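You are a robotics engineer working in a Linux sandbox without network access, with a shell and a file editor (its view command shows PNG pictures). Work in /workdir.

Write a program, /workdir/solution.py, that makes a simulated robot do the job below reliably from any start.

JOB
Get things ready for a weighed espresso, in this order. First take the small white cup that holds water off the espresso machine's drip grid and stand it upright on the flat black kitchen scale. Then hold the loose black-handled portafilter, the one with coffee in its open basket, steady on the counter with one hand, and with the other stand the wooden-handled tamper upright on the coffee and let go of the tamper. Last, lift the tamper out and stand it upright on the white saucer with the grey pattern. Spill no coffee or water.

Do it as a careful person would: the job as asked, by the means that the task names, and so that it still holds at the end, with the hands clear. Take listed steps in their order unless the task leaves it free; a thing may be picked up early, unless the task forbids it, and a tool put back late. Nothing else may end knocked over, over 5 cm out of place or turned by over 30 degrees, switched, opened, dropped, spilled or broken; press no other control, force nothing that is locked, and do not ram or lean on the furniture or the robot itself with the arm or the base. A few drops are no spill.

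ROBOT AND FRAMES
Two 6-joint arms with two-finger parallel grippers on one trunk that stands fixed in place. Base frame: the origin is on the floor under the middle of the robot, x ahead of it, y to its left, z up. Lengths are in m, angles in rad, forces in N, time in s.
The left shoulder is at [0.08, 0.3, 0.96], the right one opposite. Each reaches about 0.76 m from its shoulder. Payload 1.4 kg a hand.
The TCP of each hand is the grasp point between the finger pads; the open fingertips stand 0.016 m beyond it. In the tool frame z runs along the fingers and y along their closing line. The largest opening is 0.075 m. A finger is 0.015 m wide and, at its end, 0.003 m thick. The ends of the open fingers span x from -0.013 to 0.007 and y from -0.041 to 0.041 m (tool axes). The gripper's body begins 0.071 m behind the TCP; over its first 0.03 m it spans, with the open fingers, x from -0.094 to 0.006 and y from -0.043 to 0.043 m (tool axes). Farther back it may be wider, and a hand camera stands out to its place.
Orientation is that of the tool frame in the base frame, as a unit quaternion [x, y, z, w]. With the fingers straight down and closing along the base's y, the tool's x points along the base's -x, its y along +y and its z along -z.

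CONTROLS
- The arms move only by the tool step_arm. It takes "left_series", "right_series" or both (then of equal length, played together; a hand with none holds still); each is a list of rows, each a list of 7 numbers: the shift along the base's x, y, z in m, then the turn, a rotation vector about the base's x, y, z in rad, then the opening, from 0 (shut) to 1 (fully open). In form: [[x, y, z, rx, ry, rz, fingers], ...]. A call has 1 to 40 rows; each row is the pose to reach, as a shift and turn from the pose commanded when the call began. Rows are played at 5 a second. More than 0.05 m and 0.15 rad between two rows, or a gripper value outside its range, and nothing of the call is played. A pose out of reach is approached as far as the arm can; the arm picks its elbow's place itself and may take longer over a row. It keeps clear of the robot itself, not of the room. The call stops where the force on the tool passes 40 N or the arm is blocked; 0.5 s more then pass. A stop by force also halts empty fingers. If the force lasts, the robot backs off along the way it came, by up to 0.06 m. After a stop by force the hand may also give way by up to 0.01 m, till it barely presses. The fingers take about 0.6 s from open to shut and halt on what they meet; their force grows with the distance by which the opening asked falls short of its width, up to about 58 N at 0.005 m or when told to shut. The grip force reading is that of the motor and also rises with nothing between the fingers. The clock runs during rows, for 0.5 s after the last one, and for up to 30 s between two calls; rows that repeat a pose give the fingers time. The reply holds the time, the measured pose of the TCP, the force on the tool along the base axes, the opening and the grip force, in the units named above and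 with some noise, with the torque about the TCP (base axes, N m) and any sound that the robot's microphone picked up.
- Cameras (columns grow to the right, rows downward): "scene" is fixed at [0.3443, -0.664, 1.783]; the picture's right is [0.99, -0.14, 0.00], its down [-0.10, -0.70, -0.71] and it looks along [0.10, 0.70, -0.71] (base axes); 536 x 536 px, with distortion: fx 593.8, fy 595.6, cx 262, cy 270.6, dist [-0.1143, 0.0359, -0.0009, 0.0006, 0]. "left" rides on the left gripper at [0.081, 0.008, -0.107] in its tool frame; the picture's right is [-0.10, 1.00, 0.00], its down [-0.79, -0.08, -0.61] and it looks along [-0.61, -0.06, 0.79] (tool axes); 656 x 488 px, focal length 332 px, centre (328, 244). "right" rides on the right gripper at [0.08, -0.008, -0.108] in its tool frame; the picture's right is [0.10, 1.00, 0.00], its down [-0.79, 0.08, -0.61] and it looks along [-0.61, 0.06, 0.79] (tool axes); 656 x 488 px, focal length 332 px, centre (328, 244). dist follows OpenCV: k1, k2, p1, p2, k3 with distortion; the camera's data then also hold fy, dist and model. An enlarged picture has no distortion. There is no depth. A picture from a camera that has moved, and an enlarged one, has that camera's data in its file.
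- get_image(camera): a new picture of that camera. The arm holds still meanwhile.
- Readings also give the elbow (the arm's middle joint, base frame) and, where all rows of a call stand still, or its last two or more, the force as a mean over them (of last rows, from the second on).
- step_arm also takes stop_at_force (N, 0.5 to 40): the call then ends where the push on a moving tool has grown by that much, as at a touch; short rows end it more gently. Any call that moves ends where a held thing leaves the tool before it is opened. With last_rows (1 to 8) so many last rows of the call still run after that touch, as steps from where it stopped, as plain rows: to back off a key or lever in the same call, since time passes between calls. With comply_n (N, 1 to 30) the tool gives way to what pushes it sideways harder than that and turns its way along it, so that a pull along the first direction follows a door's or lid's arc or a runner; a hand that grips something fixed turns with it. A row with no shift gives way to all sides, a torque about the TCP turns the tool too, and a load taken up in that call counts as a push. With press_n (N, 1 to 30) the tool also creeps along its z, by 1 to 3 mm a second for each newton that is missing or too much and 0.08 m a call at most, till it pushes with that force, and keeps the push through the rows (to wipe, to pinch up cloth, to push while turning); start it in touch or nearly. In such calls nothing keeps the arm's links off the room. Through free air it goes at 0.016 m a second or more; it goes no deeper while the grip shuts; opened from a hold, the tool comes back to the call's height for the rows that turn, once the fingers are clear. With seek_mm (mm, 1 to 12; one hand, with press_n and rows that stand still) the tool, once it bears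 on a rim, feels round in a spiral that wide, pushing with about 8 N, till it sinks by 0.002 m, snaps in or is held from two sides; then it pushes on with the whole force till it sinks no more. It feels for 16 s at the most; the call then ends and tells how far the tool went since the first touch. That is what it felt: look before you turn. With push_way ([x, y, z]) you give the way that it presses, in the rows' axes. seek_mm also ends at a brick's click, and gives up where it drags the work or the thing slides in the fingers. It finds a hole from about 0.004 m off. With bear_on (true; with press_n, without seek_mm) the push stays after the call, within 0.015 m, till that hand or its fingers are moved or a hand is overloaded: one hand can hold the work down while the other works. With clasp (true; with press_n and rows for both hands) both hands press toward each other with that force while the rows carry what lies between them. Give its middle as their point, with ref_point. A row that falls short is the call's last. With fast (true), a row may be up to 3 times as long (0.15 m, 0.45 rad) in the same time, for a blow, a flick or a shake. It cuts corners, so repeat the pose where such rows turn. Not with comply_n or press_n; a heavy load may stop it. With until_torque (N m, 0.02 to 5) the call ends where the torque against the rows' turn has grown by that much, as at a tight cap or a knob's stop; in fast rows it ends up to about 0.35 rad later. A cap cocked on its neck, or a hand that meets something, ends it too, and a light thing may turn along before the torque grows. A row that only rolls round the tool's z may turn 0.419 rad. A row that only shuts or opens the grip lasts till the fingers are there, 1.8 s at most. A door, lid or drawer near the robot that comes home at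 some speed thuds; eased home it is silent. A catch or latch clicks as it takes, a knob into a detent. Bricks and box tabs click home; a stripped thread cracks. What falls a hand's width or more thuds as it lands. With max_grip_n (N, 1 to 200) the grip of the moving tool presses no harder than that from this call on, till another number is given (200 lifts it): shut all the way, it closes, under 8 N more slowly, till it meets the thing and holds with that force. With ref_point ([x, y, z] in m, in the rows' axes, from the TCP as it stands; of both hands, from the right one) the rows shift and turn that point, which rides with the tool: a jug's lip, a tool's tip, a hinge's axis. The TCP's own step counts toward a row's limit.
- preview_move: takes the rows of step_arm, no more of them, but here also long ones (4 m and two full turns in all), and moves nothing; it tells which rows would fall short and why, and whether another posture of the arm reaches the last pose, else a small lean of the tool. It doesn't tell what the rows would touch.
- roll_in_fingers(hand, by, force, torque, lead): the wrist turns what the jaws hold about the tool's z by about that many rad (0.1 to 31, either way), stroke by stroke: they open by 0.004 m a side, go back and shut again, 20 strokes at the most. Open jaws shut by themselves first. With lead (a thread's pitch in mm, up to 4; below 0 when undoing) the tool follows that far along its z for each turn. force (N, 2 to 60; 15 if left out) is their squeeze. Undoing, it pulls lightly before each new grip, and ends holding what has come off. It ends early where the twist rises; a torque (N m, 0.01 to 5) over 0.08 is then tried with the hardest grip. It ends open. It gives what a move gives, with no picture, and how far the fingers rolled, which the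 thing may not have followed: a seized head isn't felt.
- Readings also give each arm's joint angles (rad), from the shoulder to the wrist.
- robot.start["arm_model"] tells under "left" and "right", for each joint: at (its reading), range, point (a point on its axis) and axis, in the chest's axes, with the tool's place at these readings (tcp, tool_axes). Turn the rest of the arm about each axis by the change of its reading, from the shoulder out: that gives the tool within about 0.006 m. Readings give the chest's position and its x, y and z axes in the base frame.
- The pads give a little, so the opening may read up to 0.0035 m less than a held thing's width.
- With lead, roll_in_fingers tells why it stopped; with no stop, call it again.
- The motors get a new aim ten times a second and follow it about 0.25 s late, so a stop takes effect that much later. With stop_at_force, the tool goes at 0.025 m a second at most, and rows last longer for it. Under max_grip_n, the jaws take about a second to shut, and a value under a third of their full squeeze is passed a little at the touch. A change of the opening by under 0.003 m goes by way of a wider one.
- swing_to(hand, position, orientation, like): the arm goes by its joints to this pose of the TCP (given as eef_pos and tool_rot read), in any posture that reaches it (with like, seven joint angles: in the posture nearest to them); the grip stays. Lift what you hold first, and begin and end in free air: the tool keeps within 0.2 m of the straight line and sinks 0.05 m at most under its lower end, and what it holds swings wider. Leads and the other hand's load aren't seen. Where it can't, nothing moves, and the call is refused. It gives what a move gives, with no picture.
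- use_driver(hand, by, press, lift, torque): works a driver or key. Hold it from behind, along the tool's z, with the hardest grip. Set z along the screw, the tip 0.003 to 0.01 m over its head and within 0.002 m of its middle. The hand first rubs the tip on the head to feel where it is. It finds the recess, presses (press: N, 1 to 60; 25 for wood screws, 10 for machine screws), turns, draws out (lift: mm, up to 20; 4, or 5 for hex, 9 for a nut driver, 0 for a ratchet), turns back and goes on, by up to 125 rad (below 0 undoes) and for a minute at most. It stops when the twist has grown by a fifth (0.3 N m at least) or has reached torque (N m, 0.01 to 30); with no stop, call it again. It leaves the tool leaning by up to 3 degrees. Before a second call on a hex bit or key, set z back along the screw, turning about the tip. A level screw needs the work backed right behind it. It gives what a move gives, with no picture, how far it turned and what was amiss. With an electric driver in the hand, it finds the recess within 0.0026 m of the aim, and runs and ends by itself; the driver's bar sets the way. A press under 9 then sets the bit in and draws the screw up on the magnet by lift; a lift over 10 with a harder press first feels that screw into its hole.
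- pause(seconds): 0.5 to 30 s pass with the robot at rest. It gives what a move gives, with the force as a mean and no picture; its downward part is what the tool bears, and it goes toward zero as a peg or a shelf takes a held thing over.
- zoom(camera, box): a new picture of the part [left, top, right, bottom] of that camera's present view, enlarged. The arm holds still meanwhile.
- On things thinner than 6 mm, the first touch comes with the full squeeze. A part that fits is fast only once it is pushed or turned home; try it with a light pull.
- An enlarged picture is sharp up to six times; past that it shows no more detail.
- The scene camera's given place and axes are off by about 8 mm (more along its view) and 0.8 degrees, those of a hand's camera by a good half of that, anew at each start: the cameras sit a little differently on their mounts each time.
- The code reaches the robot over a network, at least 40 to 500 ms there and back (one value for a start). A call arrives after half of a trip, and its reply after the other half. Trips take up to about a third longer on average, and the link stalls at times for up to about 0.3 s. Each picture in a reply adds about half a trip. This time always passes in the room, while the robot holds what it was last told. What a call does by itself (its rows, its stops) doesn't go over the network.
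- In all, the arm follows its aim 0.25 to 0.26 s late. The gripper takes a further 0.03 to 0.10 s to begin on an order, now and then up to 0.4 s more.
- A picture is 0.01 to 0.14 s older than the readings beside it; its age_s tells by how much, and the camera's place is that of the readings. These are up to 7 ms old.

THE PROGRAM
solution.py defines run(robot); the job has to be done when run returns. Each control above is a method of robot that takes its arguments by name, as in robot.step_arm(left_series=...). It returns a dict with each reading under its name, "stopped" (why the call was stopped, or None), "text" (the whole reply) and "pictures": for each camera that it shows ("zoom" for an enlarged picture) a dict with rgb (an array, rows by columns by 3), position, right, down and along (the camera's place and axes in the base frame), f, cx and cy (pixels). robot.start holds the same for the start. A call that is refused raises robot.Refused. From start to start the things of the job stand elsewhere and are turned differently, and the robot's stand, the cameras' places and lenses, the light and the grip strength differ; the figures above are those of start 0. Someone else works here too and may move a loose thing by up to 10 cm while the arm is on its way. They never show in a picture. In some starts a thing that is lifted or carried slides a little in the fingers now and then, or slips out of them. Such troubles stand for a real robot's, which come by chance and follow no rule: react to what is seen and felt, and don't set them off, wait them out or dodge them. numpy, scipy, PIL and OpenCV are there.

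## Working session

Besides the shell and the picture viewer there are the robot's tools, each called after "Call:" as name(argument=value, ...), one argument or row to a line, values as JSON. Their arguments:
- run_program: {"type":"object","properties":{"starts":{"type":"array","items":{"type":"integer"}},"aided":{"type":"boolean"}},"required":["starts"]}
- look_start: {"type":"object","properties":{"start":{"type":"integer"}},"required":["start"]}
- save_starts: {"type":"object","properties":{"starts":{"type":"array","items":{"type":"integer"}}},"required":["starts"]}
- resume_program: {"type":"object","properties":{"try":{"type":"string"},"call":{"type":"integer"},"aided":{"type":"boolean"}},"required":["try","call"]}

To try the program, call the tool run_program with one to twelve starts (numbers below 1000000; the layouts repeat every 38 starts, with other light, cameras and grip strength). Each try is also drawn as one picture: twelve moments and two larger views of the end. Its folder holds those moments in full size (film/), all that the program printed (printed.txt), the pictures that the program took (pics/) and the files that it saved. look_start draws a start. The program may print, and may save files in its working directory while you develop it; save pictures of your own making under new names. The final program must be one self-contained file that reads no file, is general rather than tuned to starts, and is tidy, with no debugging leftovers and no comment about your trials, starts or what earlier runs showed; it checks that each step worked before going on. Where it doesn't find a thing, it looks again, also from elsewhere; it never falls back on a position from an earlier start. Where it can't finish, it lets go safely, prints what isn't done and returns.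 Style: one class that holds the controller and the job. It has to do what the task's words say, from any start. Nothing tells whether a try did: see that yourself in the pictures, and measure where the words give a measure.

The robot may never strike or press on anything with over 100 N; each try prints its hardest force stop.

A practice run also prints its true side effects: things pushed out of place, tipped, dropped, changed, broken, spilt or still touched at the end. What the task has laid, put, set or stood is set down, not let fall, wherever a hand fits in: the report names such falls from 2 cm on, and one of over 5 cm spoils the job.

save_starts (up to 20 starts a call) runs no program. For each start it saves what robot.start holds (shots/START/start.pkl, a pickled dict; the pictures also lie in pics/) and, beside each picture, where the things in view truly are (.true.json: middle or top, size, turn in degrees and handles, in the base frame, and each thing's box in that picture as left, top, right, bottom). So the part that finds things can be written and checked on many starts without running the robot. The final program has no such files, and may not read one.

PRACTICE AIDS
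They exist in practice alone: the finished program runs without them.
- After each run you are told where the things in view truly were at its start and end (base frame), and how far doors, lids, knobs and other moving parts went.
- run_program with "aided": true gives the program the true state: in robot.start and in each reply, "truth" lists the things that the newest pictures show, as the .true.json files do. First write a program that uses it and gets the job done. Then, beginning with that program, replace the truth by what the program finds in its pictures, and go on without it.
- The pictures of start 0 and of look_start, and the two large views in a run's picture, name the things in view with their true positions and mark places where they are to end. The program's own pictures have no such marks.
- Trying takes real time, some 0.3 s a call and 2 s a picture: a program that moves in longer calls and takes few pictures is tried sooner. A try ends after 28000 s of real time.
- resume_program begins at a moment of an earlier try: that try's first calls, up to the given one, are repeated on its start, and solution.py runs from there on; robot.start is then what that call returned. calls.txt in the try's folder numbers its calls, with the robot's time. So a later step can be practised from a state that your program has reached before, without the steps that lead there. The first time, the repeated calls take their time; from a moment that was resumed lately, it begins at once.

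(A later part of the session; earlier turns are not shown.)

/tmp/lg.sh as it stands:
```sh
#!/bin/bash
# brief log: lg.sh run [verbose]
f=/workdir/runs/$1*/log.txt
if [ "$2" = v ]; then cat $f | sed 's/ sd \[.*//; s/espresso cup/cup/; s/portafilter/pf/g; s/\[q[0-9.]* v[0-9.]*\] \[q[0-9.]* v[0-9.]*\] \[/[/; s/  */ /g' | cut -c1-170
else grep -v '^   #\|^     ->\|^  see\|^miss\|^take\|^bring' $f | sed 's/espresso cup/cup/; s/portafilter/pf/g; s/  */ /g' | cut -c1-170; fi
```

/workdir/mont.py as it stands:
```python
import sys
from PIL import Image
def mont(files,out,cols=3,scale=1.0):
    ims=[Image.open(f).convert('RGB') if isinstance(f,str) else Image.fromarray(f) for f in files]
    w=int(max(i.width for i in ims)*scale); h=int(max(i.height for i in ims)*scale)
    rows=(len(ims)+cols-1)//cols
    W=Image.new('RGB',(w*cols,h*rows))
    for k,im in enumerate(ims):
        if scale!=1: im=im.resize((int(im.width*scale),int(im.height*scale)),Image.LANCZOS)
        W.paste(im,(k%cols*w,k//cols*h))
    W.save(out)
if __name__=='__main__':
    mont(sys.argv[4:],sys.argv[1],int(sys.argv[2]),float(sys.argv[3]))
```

Call:
run_program(
  starts=[147,150,143,126,133,132,130,118,120],
  aided=true,
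)

```text
start 147: the program ran to its end; ended at 482 s after 195 calls; force stops 0; side effects: none; picture: runs/029_start147/film.png
truly, at the start (base frame, m): espresso cup middle [0.822, 0.187, 1.032], turned -98.0 degrees; kitchen scale pan top [0.528, 0.23, 0.923], turned -90.0 degrees; portafilter middle [0.61, -0.08, 0.938], turned 103.0 degrees; tamper middle [0.444, 0.081, 0.948], turned -132.0 degrees; left portafilter top [0.541, -0.096, 0.955], turned 103.0 degrees; saucer middle [0.528, -0.241, 0.913], turned 98.0 degrees; kitchen scale tare button middle [0.424, 0.175, 0.924], slid to -0.0 (shut 0.0, open 0.002); kitchen scale middle [0.51, 0.23, 0.914], turned -90.0 degrees; steel milk jug middle [0.648, -0.48, 0.96], turned -95.0 degrees; cleaning cupboard door middle [0.402, -0.475, 0.511], turned to 0.0 degrees (shut 0.0, open 108.0)
truly, at the end (base frame, m): espresso cup middle [0.539, 0.238, 0.95], turned -26.0 degrees; kitchen scale pan top [0.528, 0.23, 0.923], turned -90.0 degrees; portafilter middle [0.606, -0.083, 0.938], turned 104.0 degrees; tamper middle [0.529, -0.241, 0.953], turned -122.0 degrees; left portafilter top [0.538, -0.101, 0.955], turned 104.0 degrees; saucer middle [0.528, -0.241, 0.913], turned 98.0 degrees; kitchen scale tare button middle [0.424, 0.175, 0.924], slid to -0.0 (shut 0.0, open 0.002); kitchen scale middle [0.51, 0.23, 0.914], turned -90.0 degrees; steel milk jug middle [0.648, -0.48, 0.96], turned -95.0 degrees
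truly, parts that move: kitchen scale tare button slides from 0 (shut) to 2 (open) mm: -0 at the start, -0 to -0 on the way, -0 at the end; cleaning cupboard door turns from 0 (shut) to 108 (open) degrees: 0 at the start, 0 to 0 on the way, 0 at the end; hot water spout turns from -24 (shut) to 24 (open) degrees: 0 at the start, 0 to 0 on the way, 0 at the end; right brew lever turns from -28 (shut) to 28 (open) degrees: -28 at the start, -28 to -28 on the way, -28 at the end; steam wand turns from 0 (shut) to 30 (open) degrees: -0 at the start, -0 to -0 on the way, -0 at the end; boiler down key slides from 0 (shut) to 1 (open) mm: -0 at the start, -0 to -0 on the way, -0 at the end; boiler up key slides from 0 (shut) to 1 (open) mm: -0 at the start, -0 to -0 on the way, -0 at the end; boiler set key slides from 0 (shut) to 1 (open) mm: -0 at the start, -0 to -0 on the way, -0 at the end
Trouble with standing the cup on the scale: the left arm was stopped in row 5 (left hand): the held thing left the tool; the commanded pose is now the measured one.

start 150: the program ran to its end; ended at 643 s after 238 calls; force stops 0; side effects: none; picture: runs/029_start150/film.png
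truly, at the start (base frame, m): espresso cup middle [0.772, -0.163, 1.032], turned -98.0 degrees; kitchen scale pan top [0.478, -0.12, 0.923], turned -90.0 degrees; portafilter middle [0.55, -0.398, 0.938], turned 80.0 degrees; tamper middle [0.37, -0.283, 0.948], turned -19.0 degrees; left portafilter top [0.48, -0.386, 0.955], turned 80.0 degrees; saucer middle [0.525, -0.556, 0.913], turned -110.0 degrees; tea towel middle [0.425, 0.461, 0.908], its own corners [[0.339, 0.349, 0.906], [0.346, 0.348, 0.908], [0.344, 0.357, 0.909], [0.342, 0.358, 0.911]], 26% lying open; kitchen scale tare button middle [0.374, -0.175, 0.924], slid to -0.0 (shut 0.0, open 0.002); top barista drawers barista drawer middle [0.55, 0.28, 0.779], slid to 0.0 (shut 0.0, open 0.475); kitchen scale middle [0.46, -0.12, 0.914], turned -90.0 degrees; wooden tray middle [0.7, 0.43, 0.925], turned 0.0 degrees
truly, at the end (base frame, m): espresso cup middle [0.487, -0.14, 0.95], turned -88.0 degrees; kitchen scale pan top [0.478, -0.12, 0.923], turned -90.0 degrees; portafilter middle [0.539, -0.425, 0.938], turned 71.0 degrees; tamper middle [0.522, -0.556, 0.953], turned -40.0 degrees; left portafilter top [0.472, -0.403, 0.955], turned 71.0 degrees; saucer middle [0.525, -0.556, 0.913], turned -110.0 degrees; tea towel middle [0.425, 0.461, 0.908], its own corners [[0.339, 0.349, 0.906], [0.346, 0.348, 0.908], [0.344, 0.357, 0.909], [0.342, 0.358, 0.911]], 26% lying open; kitchen scale tare button middle [0.374, -0.175, 0.924], slid to -0.0 (shut 0.0, open 0.002); kitchen scale middle [0.46, -0.12, 0.914], turned -90.0 degrees
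truly, parts that move: kitchen scale tare button slides from 0 (shut) to 2 (open) mm: -0 at the start, -0 to -0 on the way, -0 at the end; top barista drawers barista drawer slides from 0 (shut) to 475 (open) mm: 0 at the start, 0 to 0 on the way, 0 at the end; hot water spout turns from -24 (shut) to 24 (open) degrees: 0 at the start, 0 to 0 on the way, 0 at the end; left brew lever turns from -28 (shut) to 28 (open) degrees: -28 at the start, -28 to -28 on the way, -28 at the end; right brew lever turns from -28 (shut) to 28 (open) degrees: -28 at the start, -28 to -28 on the way, -28 at the end; main switch turns from -35 (shut) to 35 (open) degrees: 35 at the start, 35 to 35 on the way, 35 at the end; left temperature up key slides from 0 (shut) to 1 (open) mm: -0 at the start, -0 to -0 on the way, -0 at the end; left temperature down key slides from 0 (shut) to 1 (open) mm: -0 at the start, -0 to -0 on the way, -0 at the end
Trouble with standing the tamper on the coffee: the right arm was stopped in row 10 (right hand): the held thing left the tool; the commanded pose is now the measured one.
Trouble with standing the tamper on the coffee: the tamper is not where it was.

start 143: the program ran to its end; ended at 537 s after 230 calls; force stops 0; side effects: none; picture: runs/029_start143/film.png
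truly, at the start (base frame, m): espresso cup middle [0.772, -0.063, 1.032], turned -98.0 degrees; kitchen scale pan top [0.478, -0.02, 0.923], turned -90.0 degrees; portafilter middle [0.454, -0.323, 0.938], turned 74.0 degrees; tamper middle [0.413, -0.198, 0.948], turned -129.0 degrees; left portafilter top [0.386, -0.303, 0.955], turned 74.0 degrees; saucer middle [0.454, -0.474, 0.913], turned 93.0 degrees; tea towel middle [0.425, 0.561, 0.908], its own corners [[0.339, 0.449, 0.906], [0.346, 0.448, 0.908], [0.344, 0.457, 0.909], [0.342, 0.458, 0.911]], 26% lying open; top barista drawers barista drawer middle [0.55, 0.38, 0.779], slid to 0.0 (shut 0.0, open 0.475); kitchen scale middle [0.46, -0.02, 0.914], turned -90.0 degrees; steel milk jug middle [0.598, -0.73, 0.96], turned -95.0 degrees
truly, at the end (base frame, m): espresso cup middle [0.471, -0.028, 0.95], turned -127.0 degrees; kitchen scale pan top [0.478, -0.02, 0.923], turned -90.0 degrees; portafilter middle [0.461, -0.328, 0.938], turned 72.0 degrees; tamper middle [0.453, -0.474, 0.953], turned -105.0 degrees; left portafilter top [0.393, -0.306, 0.955], turned 72.0 degrees; saucer middle [0.454, -0.474, 0.913], turned 93.0 degrees; tea towel middle [0.425, 0.561, 0.908], its own corners [[0.339, 0.449, 0.906], [0.346, 0.448, 0.908], [0.344, 0.457, 0.909], [0.342, 0.458, 0.911]], 26% lying open; kitchen scale tare button middle [0.374, -0.075, 0.924], slid to -0.0 (shut 0.0, open 0.002)
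truly, parts that move: top barista drawers barista drawer slides from 0 (shut) to 475 (open) mm: 0 at the start, 0 to 0 on the way, 0 at the end; kitchen scale tare button slides from 0 (shut) to 2 (open) mm: -0 at the start, -0 to -0 on the way, -0 at the end; hot water spout turns from -24 (shut) to 24 (open) degrees: 0 at the start, 0 to 0 on the way, 0 at the end; right brew lever turns from -28 (shut) to 28 (open) degrees: -28 at the start, -28 to -28 on the way, -28 at the end; left brew lever turns from -28 (shut) to 28 (open) degrees: -28 at the start, -28 to -28 on the way, -28 at the end; steam wand turns from 0 (shut) to 30 (open) degrees: -0 at the start, -0 to -0 on the way, -0 at the end; hot water switch turns from 20 (shut) to -20 (open) degrees: 20 at the start, 20 to 20 on the way, 20 at the end; boiler set key slides from 0 (shut) to 1 (open) mm: -0 at the start, -0 to -0 on the way, -0 at the end
Trouble with standing the tamper on the saucer: the tamper is not where it was.

start 126: the program ran to its end; ended at 519 s after 194 calls; force stops 0; side effects: none; picture: runs/029_start126/film.png
truly, at the start (base frame, m): espresso cup middle [0.772, -0.063, 1.032], turned -98.0 degrees; kitchen scale pan top [0.478, -0.02, 0.923], turned -90.0 degrees; portafilter middle [0.523, -0.335, 0.938], turned 0.0 degrees; tamper middle [0.504, -0.157, 0.948], turned -8.0 degrees; left portafilter top [0.523, -0.264, 0.955], turned 0.0 degrees; saucer middle [0.384, -0.507, 0.913], turned 125.0 degrees; tea towel middle [0.425, 0.561, 0.908], its own corners [[0.339, 0.449, 0.906], [0.346, 0.448, 0.908], [0.344, 0.457, 0.909], [0.342, 0.458, 0.911]], 26% lying open; top barista drawers barista drawer middle [0.55, 0.38, 0.779], slid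 to 0.0 (shut 0.0, open 0.475); kitchen scale middle [0.46, -0.02, 0.914], turned -90.0 degrees; kitchen scale tare button middle [0.374, -0.075, 0.924], slid to -0.0 (shut 0.0, open 0.002)
truly, at the end (base frame, m): espresso cup middle [0.489, -0.018, 0.95], turned -31.0 degrees; kitchen scale pan top [0.478, -0.02, 0.923], turned -90.0 degrees; portafilter middle [0.528, -0.341, 0.938], turned -3.0 degrees; tamper middle [0.386, -0.505, 0.953], turned -73.0 degrees; left portafilter top [0.531, -0.271, 0.955], turned -3.0 degrees; saucer middle [0.384, -0.507, 0.913], turned 125.0 degrees; tea towel middle [0.425, 0.561, 0.908], its own corners [[0.339, 0.449, 0.906], [0.346, 0.448, 0.908], [0.344, 0.457, 0.909], [0.342, 0.458, 0.911]], 26% lying open; kitchen scale tare button middle [0.374, -0.075, 0.924], slid to -0.0 (shut 0.0, open 0.002)
truly, parts that move: top barista drawers barista drawer slides from 0 (shut) to 475 (open) mm: 0 at the start, 0 to 0 on the way, 0 at the end; kitchen scale tare button slides from 0 (shut) to 2 (open) mm: -0 at the start, -0 to -0 on the way, -0 at the end; hot water spout turns from -24 (shut) to 24 (open) degrees: 0 at the start, 0 to 0 on the way, 0 at the end; right brew lever turns from -28 (shut) to 28 (open) degrees: -28 at the start, -28 to -28 on the way, -28 at the end; left brew lever turns from -28 (shut) to 28 (open) degrees: -28 at the start, -28 to -28 on the way, -28 at the end; steam wand turns from 0 (shut) to 30 (open) degrees: -0 at the start, -0 to -0 on the way, -0 at the end; steam knob turns from 0 (shut) to 120 (open) degrees: 0 at the start, 0 to 0 on the way, 0 at the end; right group heater switch turns from 20 (shut) to -20 (open) degrees: -20 at the start, -20 to -20 on the way, -20 at the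 end

start 133: the program ran to its end; ended at 760 s after 299 calls; force stops 0; side effects: none; picture: runs/029_start133/film.png
truly, at the start (base frame, m): espresso cup middle [0.772, 0.337, 1.032], turned -98.0 degrees; kitchen scale pan top [0.478, 0.38, 0.923], turned -90.0 degrees; portafilter middle [0.574, 0.11, 0.938], turned 84.0 degrees; tamper middle [0.354, 0.12, 0.948], turned -127.0 degrees; left portafilter top [0.503, 0.117, 0.955], turned 84.0 degrees; saucer middle [0.409, -0.05, 0.913], turned 173.0 degrees; kitchen scale tare button middle [0.374, 0.325, 0.924], slid to -0.0 (shut 0.0, open 0.002); kitchen scale middle [0.46, 0.38, 0.914], turned -90.0 degrees; dry rag middle [0.668, 0.231, 0.917], its own corners [[0.611, 0.29, 0.908], [0.607, 0.28, 0.914], [0.591, 0.269, 0.915], [0.612, 0.289, 0.924]], 29% lying open; steel milk jug middle [0.598, -0.33, 0.96], turned -95.0 degrees; portafilter middle [0.714, 0.182, 1.123], turned -100.0 degrees
truly, at the end (base frame, m): espresso cup middle [0.49, 0.377, 0.95], turned 1.0 degrees; kitchen scale pan top [0.478, 0.38, 0.923], turned -90.0 degrees; portafilter middle [0.572, 0.1, 0.938], turned 82.0 degrees; tamper middle [0.404, -0.048, 0.953], turned -138.0 degrees; left portafilter top [0.502, 0.11, 0.955], turned 82.0 degrees; saucer middle [0.408, -0.049, 0.913], turned 175.0 degrees; kitchen scale tare button middle [0.374, 0.325, 0.924], slid to -0.0 (shut 0.0, open 0.002); kitchen scale middle [0.46, 0.38, 0.914], turned -90.0 degrees; dosing cup middle [0.6, -0.48, 0.935], turned -90.0 degrees; steel milk jug middle [0.598, -0.33, 0.96], turned -95.0 degrees; grinder brush middle [0.585, -0.64, 0.914], turned -87.0 degrees; paper cup middle [0.37, -0.82, 0.961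], turned -90.0 degrees
truly, parts that move: kitchen scale tare button slides from 0 (shut) to 2 (open) mm: -0 at the start, -0 to -0 on the way, -0 at the end; hot water spout turns from -24 (shut) to 24 (open) degrees: 0 at the start, 0 to 0 on the way, 0 at the end; left brew lever turns from -28 (shut) to 28 (open) degrees: -28 at the start, -28 to -28 on the way, -28 at the end; right brew lever turns from -28 (shut) to 28 (open) degrees: -28 at the start, -28 to -28 on the way, -28 at the end; main switch turns from -35 (shut) to 35 (open) degrees: 35 at the start, 35 to 35 on the way, 35 at the end; boiler down key slides from 0 (shut) to 1 (open) mm: -0 at the start, -0 to -0 on the way, -0 at the end; boiler up key slides from 0 (shut) to 1 (open) mm: -0 at the start, -0 to -0 on the way, -0 at the end; boiler set key slides from 0 (shut) to 1 (open) mm: -0 at the start, -0 to -0 on the way, -0 at the end
Trouble with standing the tamper on the coffee: the left arm was stopped in row 13 (left hand): the held thing left the tool; the commanded pose is now the measured one.
Trouble with standing the tamper on the coffee: the left arm finds no clear way.
Trouble with putting the portafilter back: the left arm finds no clear way.

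start 132: the program ran to its end; ended at 648 s after 249 calls; force stops 0; side effects: none; picture: runs/029_start132/film.png
truly, at the start (base frame, m): espresso cup middle [0.772, 0.237, 1.032], turned -98.0 degrees; kitchen scale pan top [0.478, 0.28, 0.923], turned -90.0 degrees; portafilter middle [0.579, -0.035, 0.938], turned 98.0 degrees; tamper middle [0.386, 0.138, 0.948], turned 74.0 degrees; left portafilter top [0.509, -0.044, 0.955], turned 98.0 degrees; saucer middle [0.422, -0.194, 0.913], turned -102.0 degrees; kitchen scale tare button middle [0.374, 0.225, 0.924], slid to -0.0 (shut 0.0, open 0.002); kitchen scale middle [0.46, 0.28, 0.914], turned -90.0 degrees; steel milk jug middle [0.598, -0.43, 0.96], turned -95.0 degrees; dosing cup middle [0.6, -0.58, 0.935], turned -90.0 degrees; dry rag middle [0.668, 0.131, 0.917], its own corners [[0.611, 0.19, 0.908], [0.607, 0.18, 0.914], [0.591, 0.169, 0.915], [0.612, 0.189, 0.924]], 29% lying open
truly, at the end (base frame, m): espresso cup middle [0.493, 0.271, 0.95], turned -47.0 degrees; kitchen scale pan top [0.478, 0.28, 0.923], turned -90.0 degrees; portafilter middle [0.562, -0.06, 0.938], turned 97.0 degrees; tamper middle [0.419, -0.191, 0.953], turned 65.0 degrees; left portafilter top [0.492, -0.068, 0.955], turned 97.0 degrees; saucer middle [0.422, -0.194, 0.913], turned -102.0 degrees; kitchen scale tare button middle [0.374, 0.225, 0.924], slid to -0.0 (shut 0.0, open 0.002); kitchen scale middle [0.46, 0.28, 0.914], turned -90.0 degrees; steel milk jug middle [0.598, -0.43, 0.96], turned -95.0 degrees; dosing cup middle [0.6, -0.58, 0.935], turned -90.0 degrees
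truly, parts that move: kitchen scale tare button slides from 0 (shut) to 2 (open) mm: -0 at the start, -0 to -0 on the way, -0 at the end; hot water spout turns from -24 (shut) to 24 (open) degrees: 0 at the start, 0 to 0 on the way, 0 at the end; left brew lever turns from -28 (shut) to 28 (open) degrees: -28 at the start, -28 to -28 on the way, -28 at the end; right brew lever turns from -28 (shut) to 28 (open) degrees: -28 at the start, -28 to -28 on the way, -28 at the end; main switch turns from -35 (shut) to 35 (open) degrees: 35 at the start, 35 to 35 on the way, 35 at the end; boiler down key slides from 0 (shut) to 1 (open) mm: -0 at the start, -0 to -0 on the way, -0 at the end; boiler up key slides from 0 (shut) to 1 (open) mm: -0 at the start, -0 to -0 on the way, -0 at the end; left temperature up key slides from 0 (shut) to 1 (open) mm: -0 at the start, -0 to -0 on the way, -0 at the end
Trouble with putting the portafilter back: the right arm finds no clear way.
Trouble with putting the portafilter back: the right arm finds no clear way.

start 130: the program ran to its end; ended at 317 s after 126 calls; force stops 0; side effects: none; picture: runs/029_start130/film.png
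truly, at the start (base frame, m): espresso cup middle [0.772, 0.237, 1.032], turned -98.0 degrees; kitchen scale pan top [0.478, 0.28, 0.923], turned -90.0 degrees; portafilter middle [0.468, 0.009, 0.938], turned -82.0 degrees; tamper middle [0.483, 0.124, 0.948], turned -170.0 degrees; left portafilter top [0.538, 0.018, 0.955], turned -82.0 degrees; saucer middle [0.37, -0.243, 0.913], turned 155.0 degrees; kitchen scale tare button middle [0.374, 0.225, 0.924], slid to -0.0 (shut 0.0, open 0.002); kitchen scale middle [0.46, 0.28, 0.914], turned -90.0 degrees; steel milk jug middle [0.598, -0.43, 0.96], turned -95.0 degrees; dry rag middle [0.668, 0.131, 0.917], its own corners [[0.611, 0.19, 0.908], [0.607, 0.18, 0.914], [0.591, 0.169, 0.915], [0.612, 0.189, 0.924]], 29% lying open
truly, at the end (base frame, m): espresso cup middle [0.488, 0.275, 0.95], turned -24.0 degrees; kitchen scale pan top [0.478, 0.28, 0.923], turned -90.0 degrees; portafilter middle [0.468, 0.009, 0.938], turned -82.0 degrees; tamper middle [0.367, -0.242, 0.953], turned 155.0 degrees; left portafilter top [0.538, 0.018, 0.955], turned -82.0 degrees; saucer middle [0.37, -0.243, 0.913], turned 155.0 degrees; kitchen scale tare button middle [0.374, 0.225, 0.924], slid to -0.0 (shut 0.0, open 0.002); kitchen scale middle [0.46, 0.28, 0.914], turned -90.0 degrees; steel milk jug middle [0.598, -0.43, 0.96], turned -95.0 degrees; dosing cup middle [0.6, -0.58, 0.935], turned -90.0 degrees
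truly, parts that move: kitchen scale tare button slides from 0 (shut) to 2 (open) mm: -0 at the start, -0 to -0 on the way, -0 at the end; hot water spout turns from -24 (shut) to 24 (open) degrees: 0 at the start, 0 to 0 on the way, 0 at the end; left brew lever turns from -28 (shut) to 28 (open) degrees: -28 at the start, -28 to -28 on the way, -28 at the end; right brew lever turns from -28 (shut) to 28 (open) degrees: -28 at the start, -28 to -28 on the way, -28 at the end; left temperature up key slides from 0 (shut) to 1 (open) mm: -0 at the start, -0 to -0 on the way, -0 at the end; left group heater switch turns from 20 (shut) to -20 (open) degrees: -20 at the start, -20 to -20 on the way, -20 at the end; left temperature down key slides from 0 (shut) to 1 (open) mm: -0 at the start, -0 to -0 on the way, -0 at the end; right group heater switch turns from 20 (shut) to -20 (open) degrees: -20 at the start, -20 to -20 on the way, -20 at the end

start 118: the program ran to its end; ended at 338 s after 125 calls; force stops 0; side effects: none; picture: runs/029_start118/film.png
truly, at the start (base frame, m): espresso cup middle [0.772, 0.137, 1.032], turned -98.0 degrees; kitchen scale pan top [0.478, 0.18, 0.923], turned -90.0 degrees; portafilter middle [0.41, -0.1, 0.938], turned -90.0 degrees; tamper middle [0.437, 0.005, 0.948], turned 10.0 degrees; left portafilter top [0.481, -0.1, 0.955], turned -90.0 degrees; saucer middle [0.369, -0.224, 0.913], turned -4.0 degrees; kitchen scale tare button middle [0.374, 0.125, 0.924], slid to -0.0 (shut 0.0, open 0.002); kitchen scale middle [0.46, 0.18, 0.914], turned -90.0 degrees; steel milk jug middle [0.598, -0.53, 0.96], turned -95.0 degrees
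truly, at the end (base frame, m): espresso cup middle [0.488, 0.166, 0.95], turned -69.0 degrees; portafilter middle [0.41, -0.1, 0.938], turned -90.0 degrees; tamper middle [0.369, -0.232, 0.953], turned 62.0 degrees; left portafilter top [0.481, -0.1, 0.955], turned -90.0 degrees; saucer middle [0.37, -0.226, 0.913], turned -4.0 degrees; kitchen scale middle [0.46, 0.18, 0.914], turned -90.0 degrees; kitchen scale tare button middle [0.374, 0.125, 0.924], slid to -0.0 (shut 0.0, open 0.002); steel milk jug middle [0.598, -0.53, 0.96], turned -95.0 degrees
truly, parts that move: kitchen scale tare button slides from 0 (shut) to 2 (open) mm: -0 at the start, -0 to -0 on the way, -0 at the end; hot water spout turns from -24 (shut) to 24 (open) degrees: 0 at the start, 0 to 0 on the way, 0 at the end; left brew lever turns from -28 (shut) to 28 (open) degrees: -28 at the start, -28 to -28 on the way, -28 at the end; right brew lever turns from -28 (shut) to 28 (open) degrees: -28 at the start, -28 to -28 on the way, -28 at the end; boiler down key slides from 0 (shut) to 1 (open) mm: -0 at the start, -0 to -0 on the way, -0 at the end; boiler up key slides from 0 (shut) to 1 (open) mm: -0 at the start, -0 to -0 on the way, -0 at the end; boiler set key slides from 0 (shut) to 1 (open) mm: -0 at the start, -0 to -0 on the way, -0 at the end; left temperature up key slides from 0 (shut) to 1 (open) mm: -0 at the start, -0 to -0 on the way, -0 at the end

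start 120: the program ran to its end; ended at 195 s after 95 calls; force stops 0; side effects: none; picture: runs/029_start120/film.png
truly, at the start (base frame, m): espresso cup middle [0.772, 0.137, 1.032], turned -98.0 degrees; kitchen scale pan top [0.478, 0.18, 0.923], turned -90.0 degrees; portafilter middle [0.489, -0.114, 0.938], turned 92.0 degrees; tamper middle [0.539, -0.013, 0.948], turned -14.0 degrees; left portafilter top [0.418, -0.116, 0.955], turned 92.0 degrees; saucer middle [0.508, -0.272, 0.913], turned -76.0 degrees; kitchen scale tare button middle [0.374, 0.125, 0.924], slid to -0.0 (shut 0.0, open 0.002); kitchen scale middle [0.46, 0.18, 0.914], turned -90.0 degrees; steel milk jug middle [0.598, -0.53, 0.96], turned -95.0 degrees; dosing cup middle [0.6, -0.68, 0.935], turned -90.0 degrees; top barista drawers barista drawer middle [0.55, 0.58, 0.779], slid to 0.0 (shut 0.0, open 0.475)
truly, at the end (base frame, m): espresso cup middle [0.772, 0.137, 1.032], turned -98.0 degrees; kitchen scale pan top [0.478, 0.18, 0.923], turned -90.0 degrees; portafilter middle [0.489, -0.114, 0.938], turned 92.0 degrees; tamper middle [0.539, -0.013, 0.948], turned -14.0 degrees; left portafilter top [0.418, -0.116, 0.955], turned 92.0 degrees; saucer middle [0.508, -0.272, 0.913], turned -76.0 degrees; kitchen scale middle [0.46, 0.18, 0.914], turned -90.0 degrees; kitchen scale tare button middle [0.374, 0.125, 0.924], slid to -0.0 (shut 0.0, open 0.002); steel milk jug middle [0.598, -0.53, 0.96], turned -95.0 degrees; tea towel middle [0.425, 0.761, 0.908], its own corners [[0.339, 0.649, 0.906], [0.346, 0.648, 0.908], [0.344, 0.657, 0.909], [0.342, 0.658, 0.911]], 26% lying open
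truly, parts that move: kitchen scale tare button slides from 0 (shut) to 2 (open) mm: -0 at the start, -0 to -0 on the way, -0 at the end; top barista drawers barista drawer slides from 0 (shut) to 475 (open) mm: 0 at the start, 0 to 0 on the way, 0 at the end
Trouble with standing the cup on the scale: the left arm finds no clear way.
Trouble with standing the cup on the scale: the cup is not to be found.
Trouble with standing the cup on the scale: the cup is not to be found.
Trouble with standing the cup on the scale: the cup is not to be found.
Not done: standing the cup on the scale.
Not done: standing the tamper on the coffee.
Not done: standing the tamper on the saucer.
Not done: putting the portafilter back.
```

```bash
cd /workdir/runs; /tmp/lg.sh 029_start120 v | grep -n 'cup\|TROUBLE\|#[0-9]* t\|MOVED' | cut -c1-150 | head -50; ls 029_start120/pics | head -20 | tr '\n' ' '
```

```text
1: #1 t4.0 l n11 d [ 4.7 -0.6 96.6] p [0.3109, 0.2993, 1.1287] F [-1.4, 1.1, -2.5] w 0.0749 0.1 
2: #2 t7.6 r n14 d [ 72.1 161.6 95.6] p [0.3095, -0.3013, 1.1296] F [-3.1, -1.3, -4.5] w 0.0749 0.0 
18: see 9 (#4) left cup [q0.79 v0.35] [0.8287 0.4719 1.0371]
19: see 10 (#4) left cup [q0.41 v1.00] [0.798 0.4105 1.028 ]
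20: see 11 (#4) left cup [q0.50 v0.48] [0.7471 0.4291 1.034 ]
28:TROUBLE the left arm finds no clear way
53: #9 t24.0 l n8 d [-4. -1.3 3.3] p [0.3055, 0.2975, 1.1332] F [0.9, -0.9, 4.1] w 0.0749 0.1 
54: #10 t26.1 r n7 d [-3.2 4.7 3. ] p [0.3062, -0.2956, 1.1342] F [0.2, -1.0, 2.4] w 0.0749 0.0 
70: #14 t32.6 l n8 d [ -25.5 -111. -2.5] p [0.282, 0.1883, 1.1297] F [-0.9, 0.1, -2.8] w 0.0749 0.1 
71: #15 t34.8 r n8 d [-24.7 109.2 -1.1] p [0.2826, -0.186, 1.1307] F [0.1, -0.8, -2.8] w 0.0749 0.1 
98: #19 t42.1 l n6 d [1. 2.5 0.9] p [0.2821, 0.19, 1.1308] F [-1.6, 0.5, -4.3] w 0.0749 0.0 
99: #20 t44.0 r n6 d [ 0.5 -3.8 2. ] p [0.283, -0.1889, 1.1327] F [-2.1, -1.0, -4.1] w 0.0749 0.1 
125: #24 t53.5 l n13 d [ 12.9 211.5 0.1] p [0.2911, 0.3994, 1.1293] F [-1.2, -1.1, -3.1] w 0.0749 0.1 
126: #25 t57.0 r n14 d [ 4.5 -207.5 -1.3] p [0.2871, -0.3962, 1.1314] F [-1.1, 1.1, -3.2] w 0.0749 0.0 
140: #29 t63.6 l n7 d [ 5.5 -31.1 1.3] p [0.3, 0.3692, 1.1335] F [0.7, 2.2, 3.9] w 0.0749 0.0 
141: #30 t65.7 r n7 d [ 9.1 25.9 1. ] p [0.2946, -0.3707, 1.1328] F [-0.1, 0.0, 2.0] w 0.0749 0.2 
153:TROUBLE the cup is not to be found
154: #34 t71.2 l n5 d [ 8.5 -68.2 -1.5] p [0.3085, 0.3, 1.132] F [-0.7, 2.7, -2.6] w 0.0749 0.1 
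155: #35 t73.0 r n6 d [12.3 73.4 -0.1] p [0.3076, -0.2977, 1.1325] F [-0.4, -0.9, 1.0] w 0.0749 0.0 
175: #39 t82.0 l n8 d [ -28.1 -112.6 -1. ] p [0.2819, 0.1909, 1.1288] F [-0.6, 1.9, -2.7] w 0.0749 0.1 
176: #40 t84.2 r n8 d [-24.7 109.7 -0.7] p [0.2843, -0.1882, 1.1311] F [-0.2, -1.3, -3.4] w 0.0749 0.1 
202: #44 t91.2 l n6 d [ 2.5 -0. 1.4] p [0.2843, 0.1901, 1.1303] F [-3.1, 0.3, -7.2] w 0.0749 0.0 
203: #45 t93.1 r n6 d [-0.4 -0.2 0.4] p [0.284, -0.1881, 1.1322] F [-2.7, -1.6, -6.1] w 0.0749 0.0 
229: #49 t103.3 l n13 d [ 12.2 212.8 0.5] p [0.293, 0.4006, 1.1304] F [-0.9, -0.4, -1.4] w 0.0749 0.1 
230: #50 t106.8 r n14 d [ 3.9 -211.3 -1.5] p [0.2872, -0.3989, 1.131] F [-1.4, 2.1, -2.9] w 0.0749 0.1 
244: #54 t113.0 l n7 d [ 4.2 -30.9 0.6] p [0.2987, 0.3714, 1.1341] F [0.5, 1.6, 4.4] w 0.0749 0.0 
245: #55 t115.0 r n7 d [ 9.3 28.3 1.4] p [0.2955, -0.371, 1.1333] F [0.6, -1.5, 1.5] w 0.0749 0.0 
257: #59 t120.7 l n7 d [ 13.2 -71.9 -3.5] p [0.3133, 0.3003, 1.1293] F [-2.3, -0.4, -3.8] w 0.0749 0.0 
258: #60 t123.0 r n8 d [13.7 74.3 -2.5] p [0.3116, -0.2987, 1.13] F [-1.6, -0.6, -4.1] w 0.0749 0.1 
279:TROUBLE the cup is not to be found
280: #64 t132.6 l n9 d [ -32. -110.2 2.1] p [0.2794, 0.1894, 1.1327] F [1.2, 1.5, 2.3] w 0.0749 0.1 
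281: #65 t135.1 r n9 d [-30.7 111.6 3.5] p [0.2787, -0.1859, 1.1344] F [0.1, 0.8, 4.7] w 0.0749 0.0 
307: #69 t142.7 l n7 d [ 6. 1.3 -2. ] p [0.2857, 0.1897, 1.1287] F [-3.2, 0.8, -4.1] w 0.0749 0.0 
308: #70 t144.8 r n7 d [ 5.3 -1.8 -1.9] p [0.285, -0.1864, 1.1308] F [-3.0, -1.8, -4.7] w 0.0749 0.0 
334: #74 t154.2 l n13 d [ 9.5 211. 2.3] p [0.294, 0.3994, 1.1298] F [-0.9, -1.8, -3.2] w 0.0749 0.1 
335: #75 t158.0 r n15 d [ 2.6 -210.8 0.4] p [0.2871, -0.3963, 1.1313] F [-2.0, 1.3, -2.9] w 0.0749 0.1 
349: #79 t164.8 l n7 d [ 3.1 -30.2 0.6] p [0.2992, 0.3719, 1.1328] F [1.3, 0.3, 3.5] w 0.0749 0.1 
350: #80 t166.9 r n7 d [ 7.9 24.1 1.7] p [0.2935, -0.3741, 1.1341] F [-0.8, -1.0, 0.3] w 0.0749 0.0 
362: #84 t172.4 l n7 d [ 12.3 -72.8 -3.7] p [0.3118, 0.3001, 1.128] F [-3.5, -0.4, -4.7] w 0.0749 0.0 
363: #85 t174.5 r n7 d [15.1 78.6 -3.1] p [0.3091, -0.2974, 1.1301] F [-2.1, -1.4, -3.7] w 0.0749 0.0 
384: #89 t181.8 l n8 d [-3.7 -0.8 3.4] p [0.3077, 0.298, 1.1328] F [1.8, -1.6, 2.1] w 0.0749 0.1 
385: #90 t184.1 r n8 d [-3.6 -0.7 3.7] p [0.307, -0.2962, 1.1353] F [1.0, -1.2, 2.9] w 0.0749 0.0 
404:TROUBLE the cup is not to be found
405: #94 t192.4 l n10 d [-26.2 124.3 -4.2] p [0.2827, 0.4196, 1.1283] F [-1.5, -1.5, -3.4] w 0.0749 0.0 
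406: #95 t195.1 r n10 d [ -30.6 -125.2 -3.7] p [0.2759, -0.4192, 1.1299] F [-1.6, 1.7, -3.9] w 0.0749 0.1 
000_left.json 000_left.png 000_right.json 000_right.png 000_scene.json 000_scene.png 004_scene.json 004_scene.png 005_left.json 005_left.png 006_right.json 006_right.png 007_scene.json 007_scene.png 008_left.json 008_left.png 009_right.json 009_right.png 013_scene.json 013_scene.png 
```

```bash
cd /workdir/runs/029_start120; ls fits | sed -n 8,12p; python /workdir/mont.py /tmp/m.png 2 1 fits/009_left_cup.jpg pics/004_scene.png 2>&1 | tail -1; /tmp/lg.sh 029_start120 v | sed -n 3,28p | cut -c1-140
```

```text
008_left_tamper.jpg
009_left_cup.jpg
010_left_cup.jpg
011_left_cup.jpg
012_right_saucer.jpg
 see 1 (#3) scene machine [q0.79 v1.00] [ 0.7656 -0.0397 0.887 ]
 see 2 (#3) scene machine [q0.53 v1.00] [ 0.7218 -0.0603 0.9065]
 -> [ 0.7763 -0.0323 0.9049] err [-6.7 -2.3 -0.1] tilt [-0. 0.] cam b [-0.1 -0.1 2.3] w [ 0.4 -0.6 0. ]
 see 3 (#3) scene scale [q0.89 v1.00] [0.463 0.1786 0.9025]
 -> [0.47 0.1641 0.905 ] err [ 10. -15.9 -0. ] tilt [0.1 0.1] cam b [-0.2 0.1 3.6] w [-0.1 -1. 0. ]
 see 4 (#3) scene saucer [q0.97 v1.00] [ 0.5191 -0.2754 0.9022]
 -> [ 0.5185 -0.2757 0.905 ] err [10.5 -3.7 -0. ] tilt [-0. 0.] cam b [-0.2 0.1 3.9] w [-0. -1. 0.]
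 see 5 (#3) scene tamper [q0.89 v1.00] [ 0.5484 -0.0205 0.9052]
 -> [ 0.5483 -0.019 0.905 ] err [ 9.3 -6. 0. ] tilt [-0. 0.] cam b [-0.2 0.1 3.4] w [ 0. -1. 0.]
 see 6 (#3) scene pf [q1.05 v0.35] [ 0.4328 -0.1251 0.9761]
 -> [ 0.4267 -0.1231 0.973 ] err [ 8.7 -7.1 -0. ] tilt [0. 0.1] cam b [-0.2 0.1 3.5] w [ 0. -1. 0.]
 see 7 (#4) left scale [q0.99 v1.00] d [-8.6 -0. 3.8] r [-1.8 -1. -2.3]
 -> [0.4644 0.1747 0.9049] err [ 4.4 -5.3 -0.1] tilt [0.1 0. ] cam b [ 0.9 -0.8 0.5] w [1.2 0.6 1.7]
 see 8 (#4) left tamper [q0.92 v1.00] d [ 0.1 -6. 2.2] r [0.9 0.8 1.6]
 -> [ 0.5437 -0.0159 0.9052] err [ 4.7 -3. 0.2] tilt [0. 0.] cam b [ 0.9 -0.4 0.3] w [1.5 0.6 1.8]
 see 9 (#4) left cup [q0.79 v0.35] [0.8287 0.4719 1.0371]
 see 10 (#4) left cup [q0.41 v1.00] [0.798 0.4105 1.028 ]
 see 11 (#4) left cup [q0.50 v0.48] [0.7471 0.4291 1.034 ]
 -> [0.9507 0.4975 1.0052] err [177.2 350.1 0.2] tilt [-0. -0.] cam b [ 1.5 -0.2 -0.6] w [0.7 1.6 1.8]
 see 12 (#5) right saucer [q0.76 v1.00] d [-2.2 7.3 2.2] r [ 0.4 -0.8 -1.8]
 -> [ 0.509 -0.2704 0.905 ] err [ 1. 1.6 -0. ] tilt [-0. -0.] cam b [ 2.2 -1.8 -0.6] w [-0.5 0.5 -0.9]
 see 13 (#5) right tamper [q0.97 v0.76] d [-2.5 8.1 -5.2] r [-2.2 2. 2. ]
 -> [ 0.5416 -0.0143 0.9051] err [ 2.7 -1.3 0.1] tilt [-0.1 0.1] cam b [ 1.6 -2.4 -1.9] w [ 0.2 0.1 -2. ]
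 see 14 (#5) right pf [q0.85 v1.00] d [1.6 0.9 0. ] r [-0.2 -0.7 -1.2]
 -> [ 0.4191 -0.1175 0.9731] err [ 1.1 -1.5 0.1] tilt [-0. -0.3] cam b [ 1.4 -3. -2. ] w [ 0.3 0.1 -1.8]
TROUBLE the left arm finds no clear way
```

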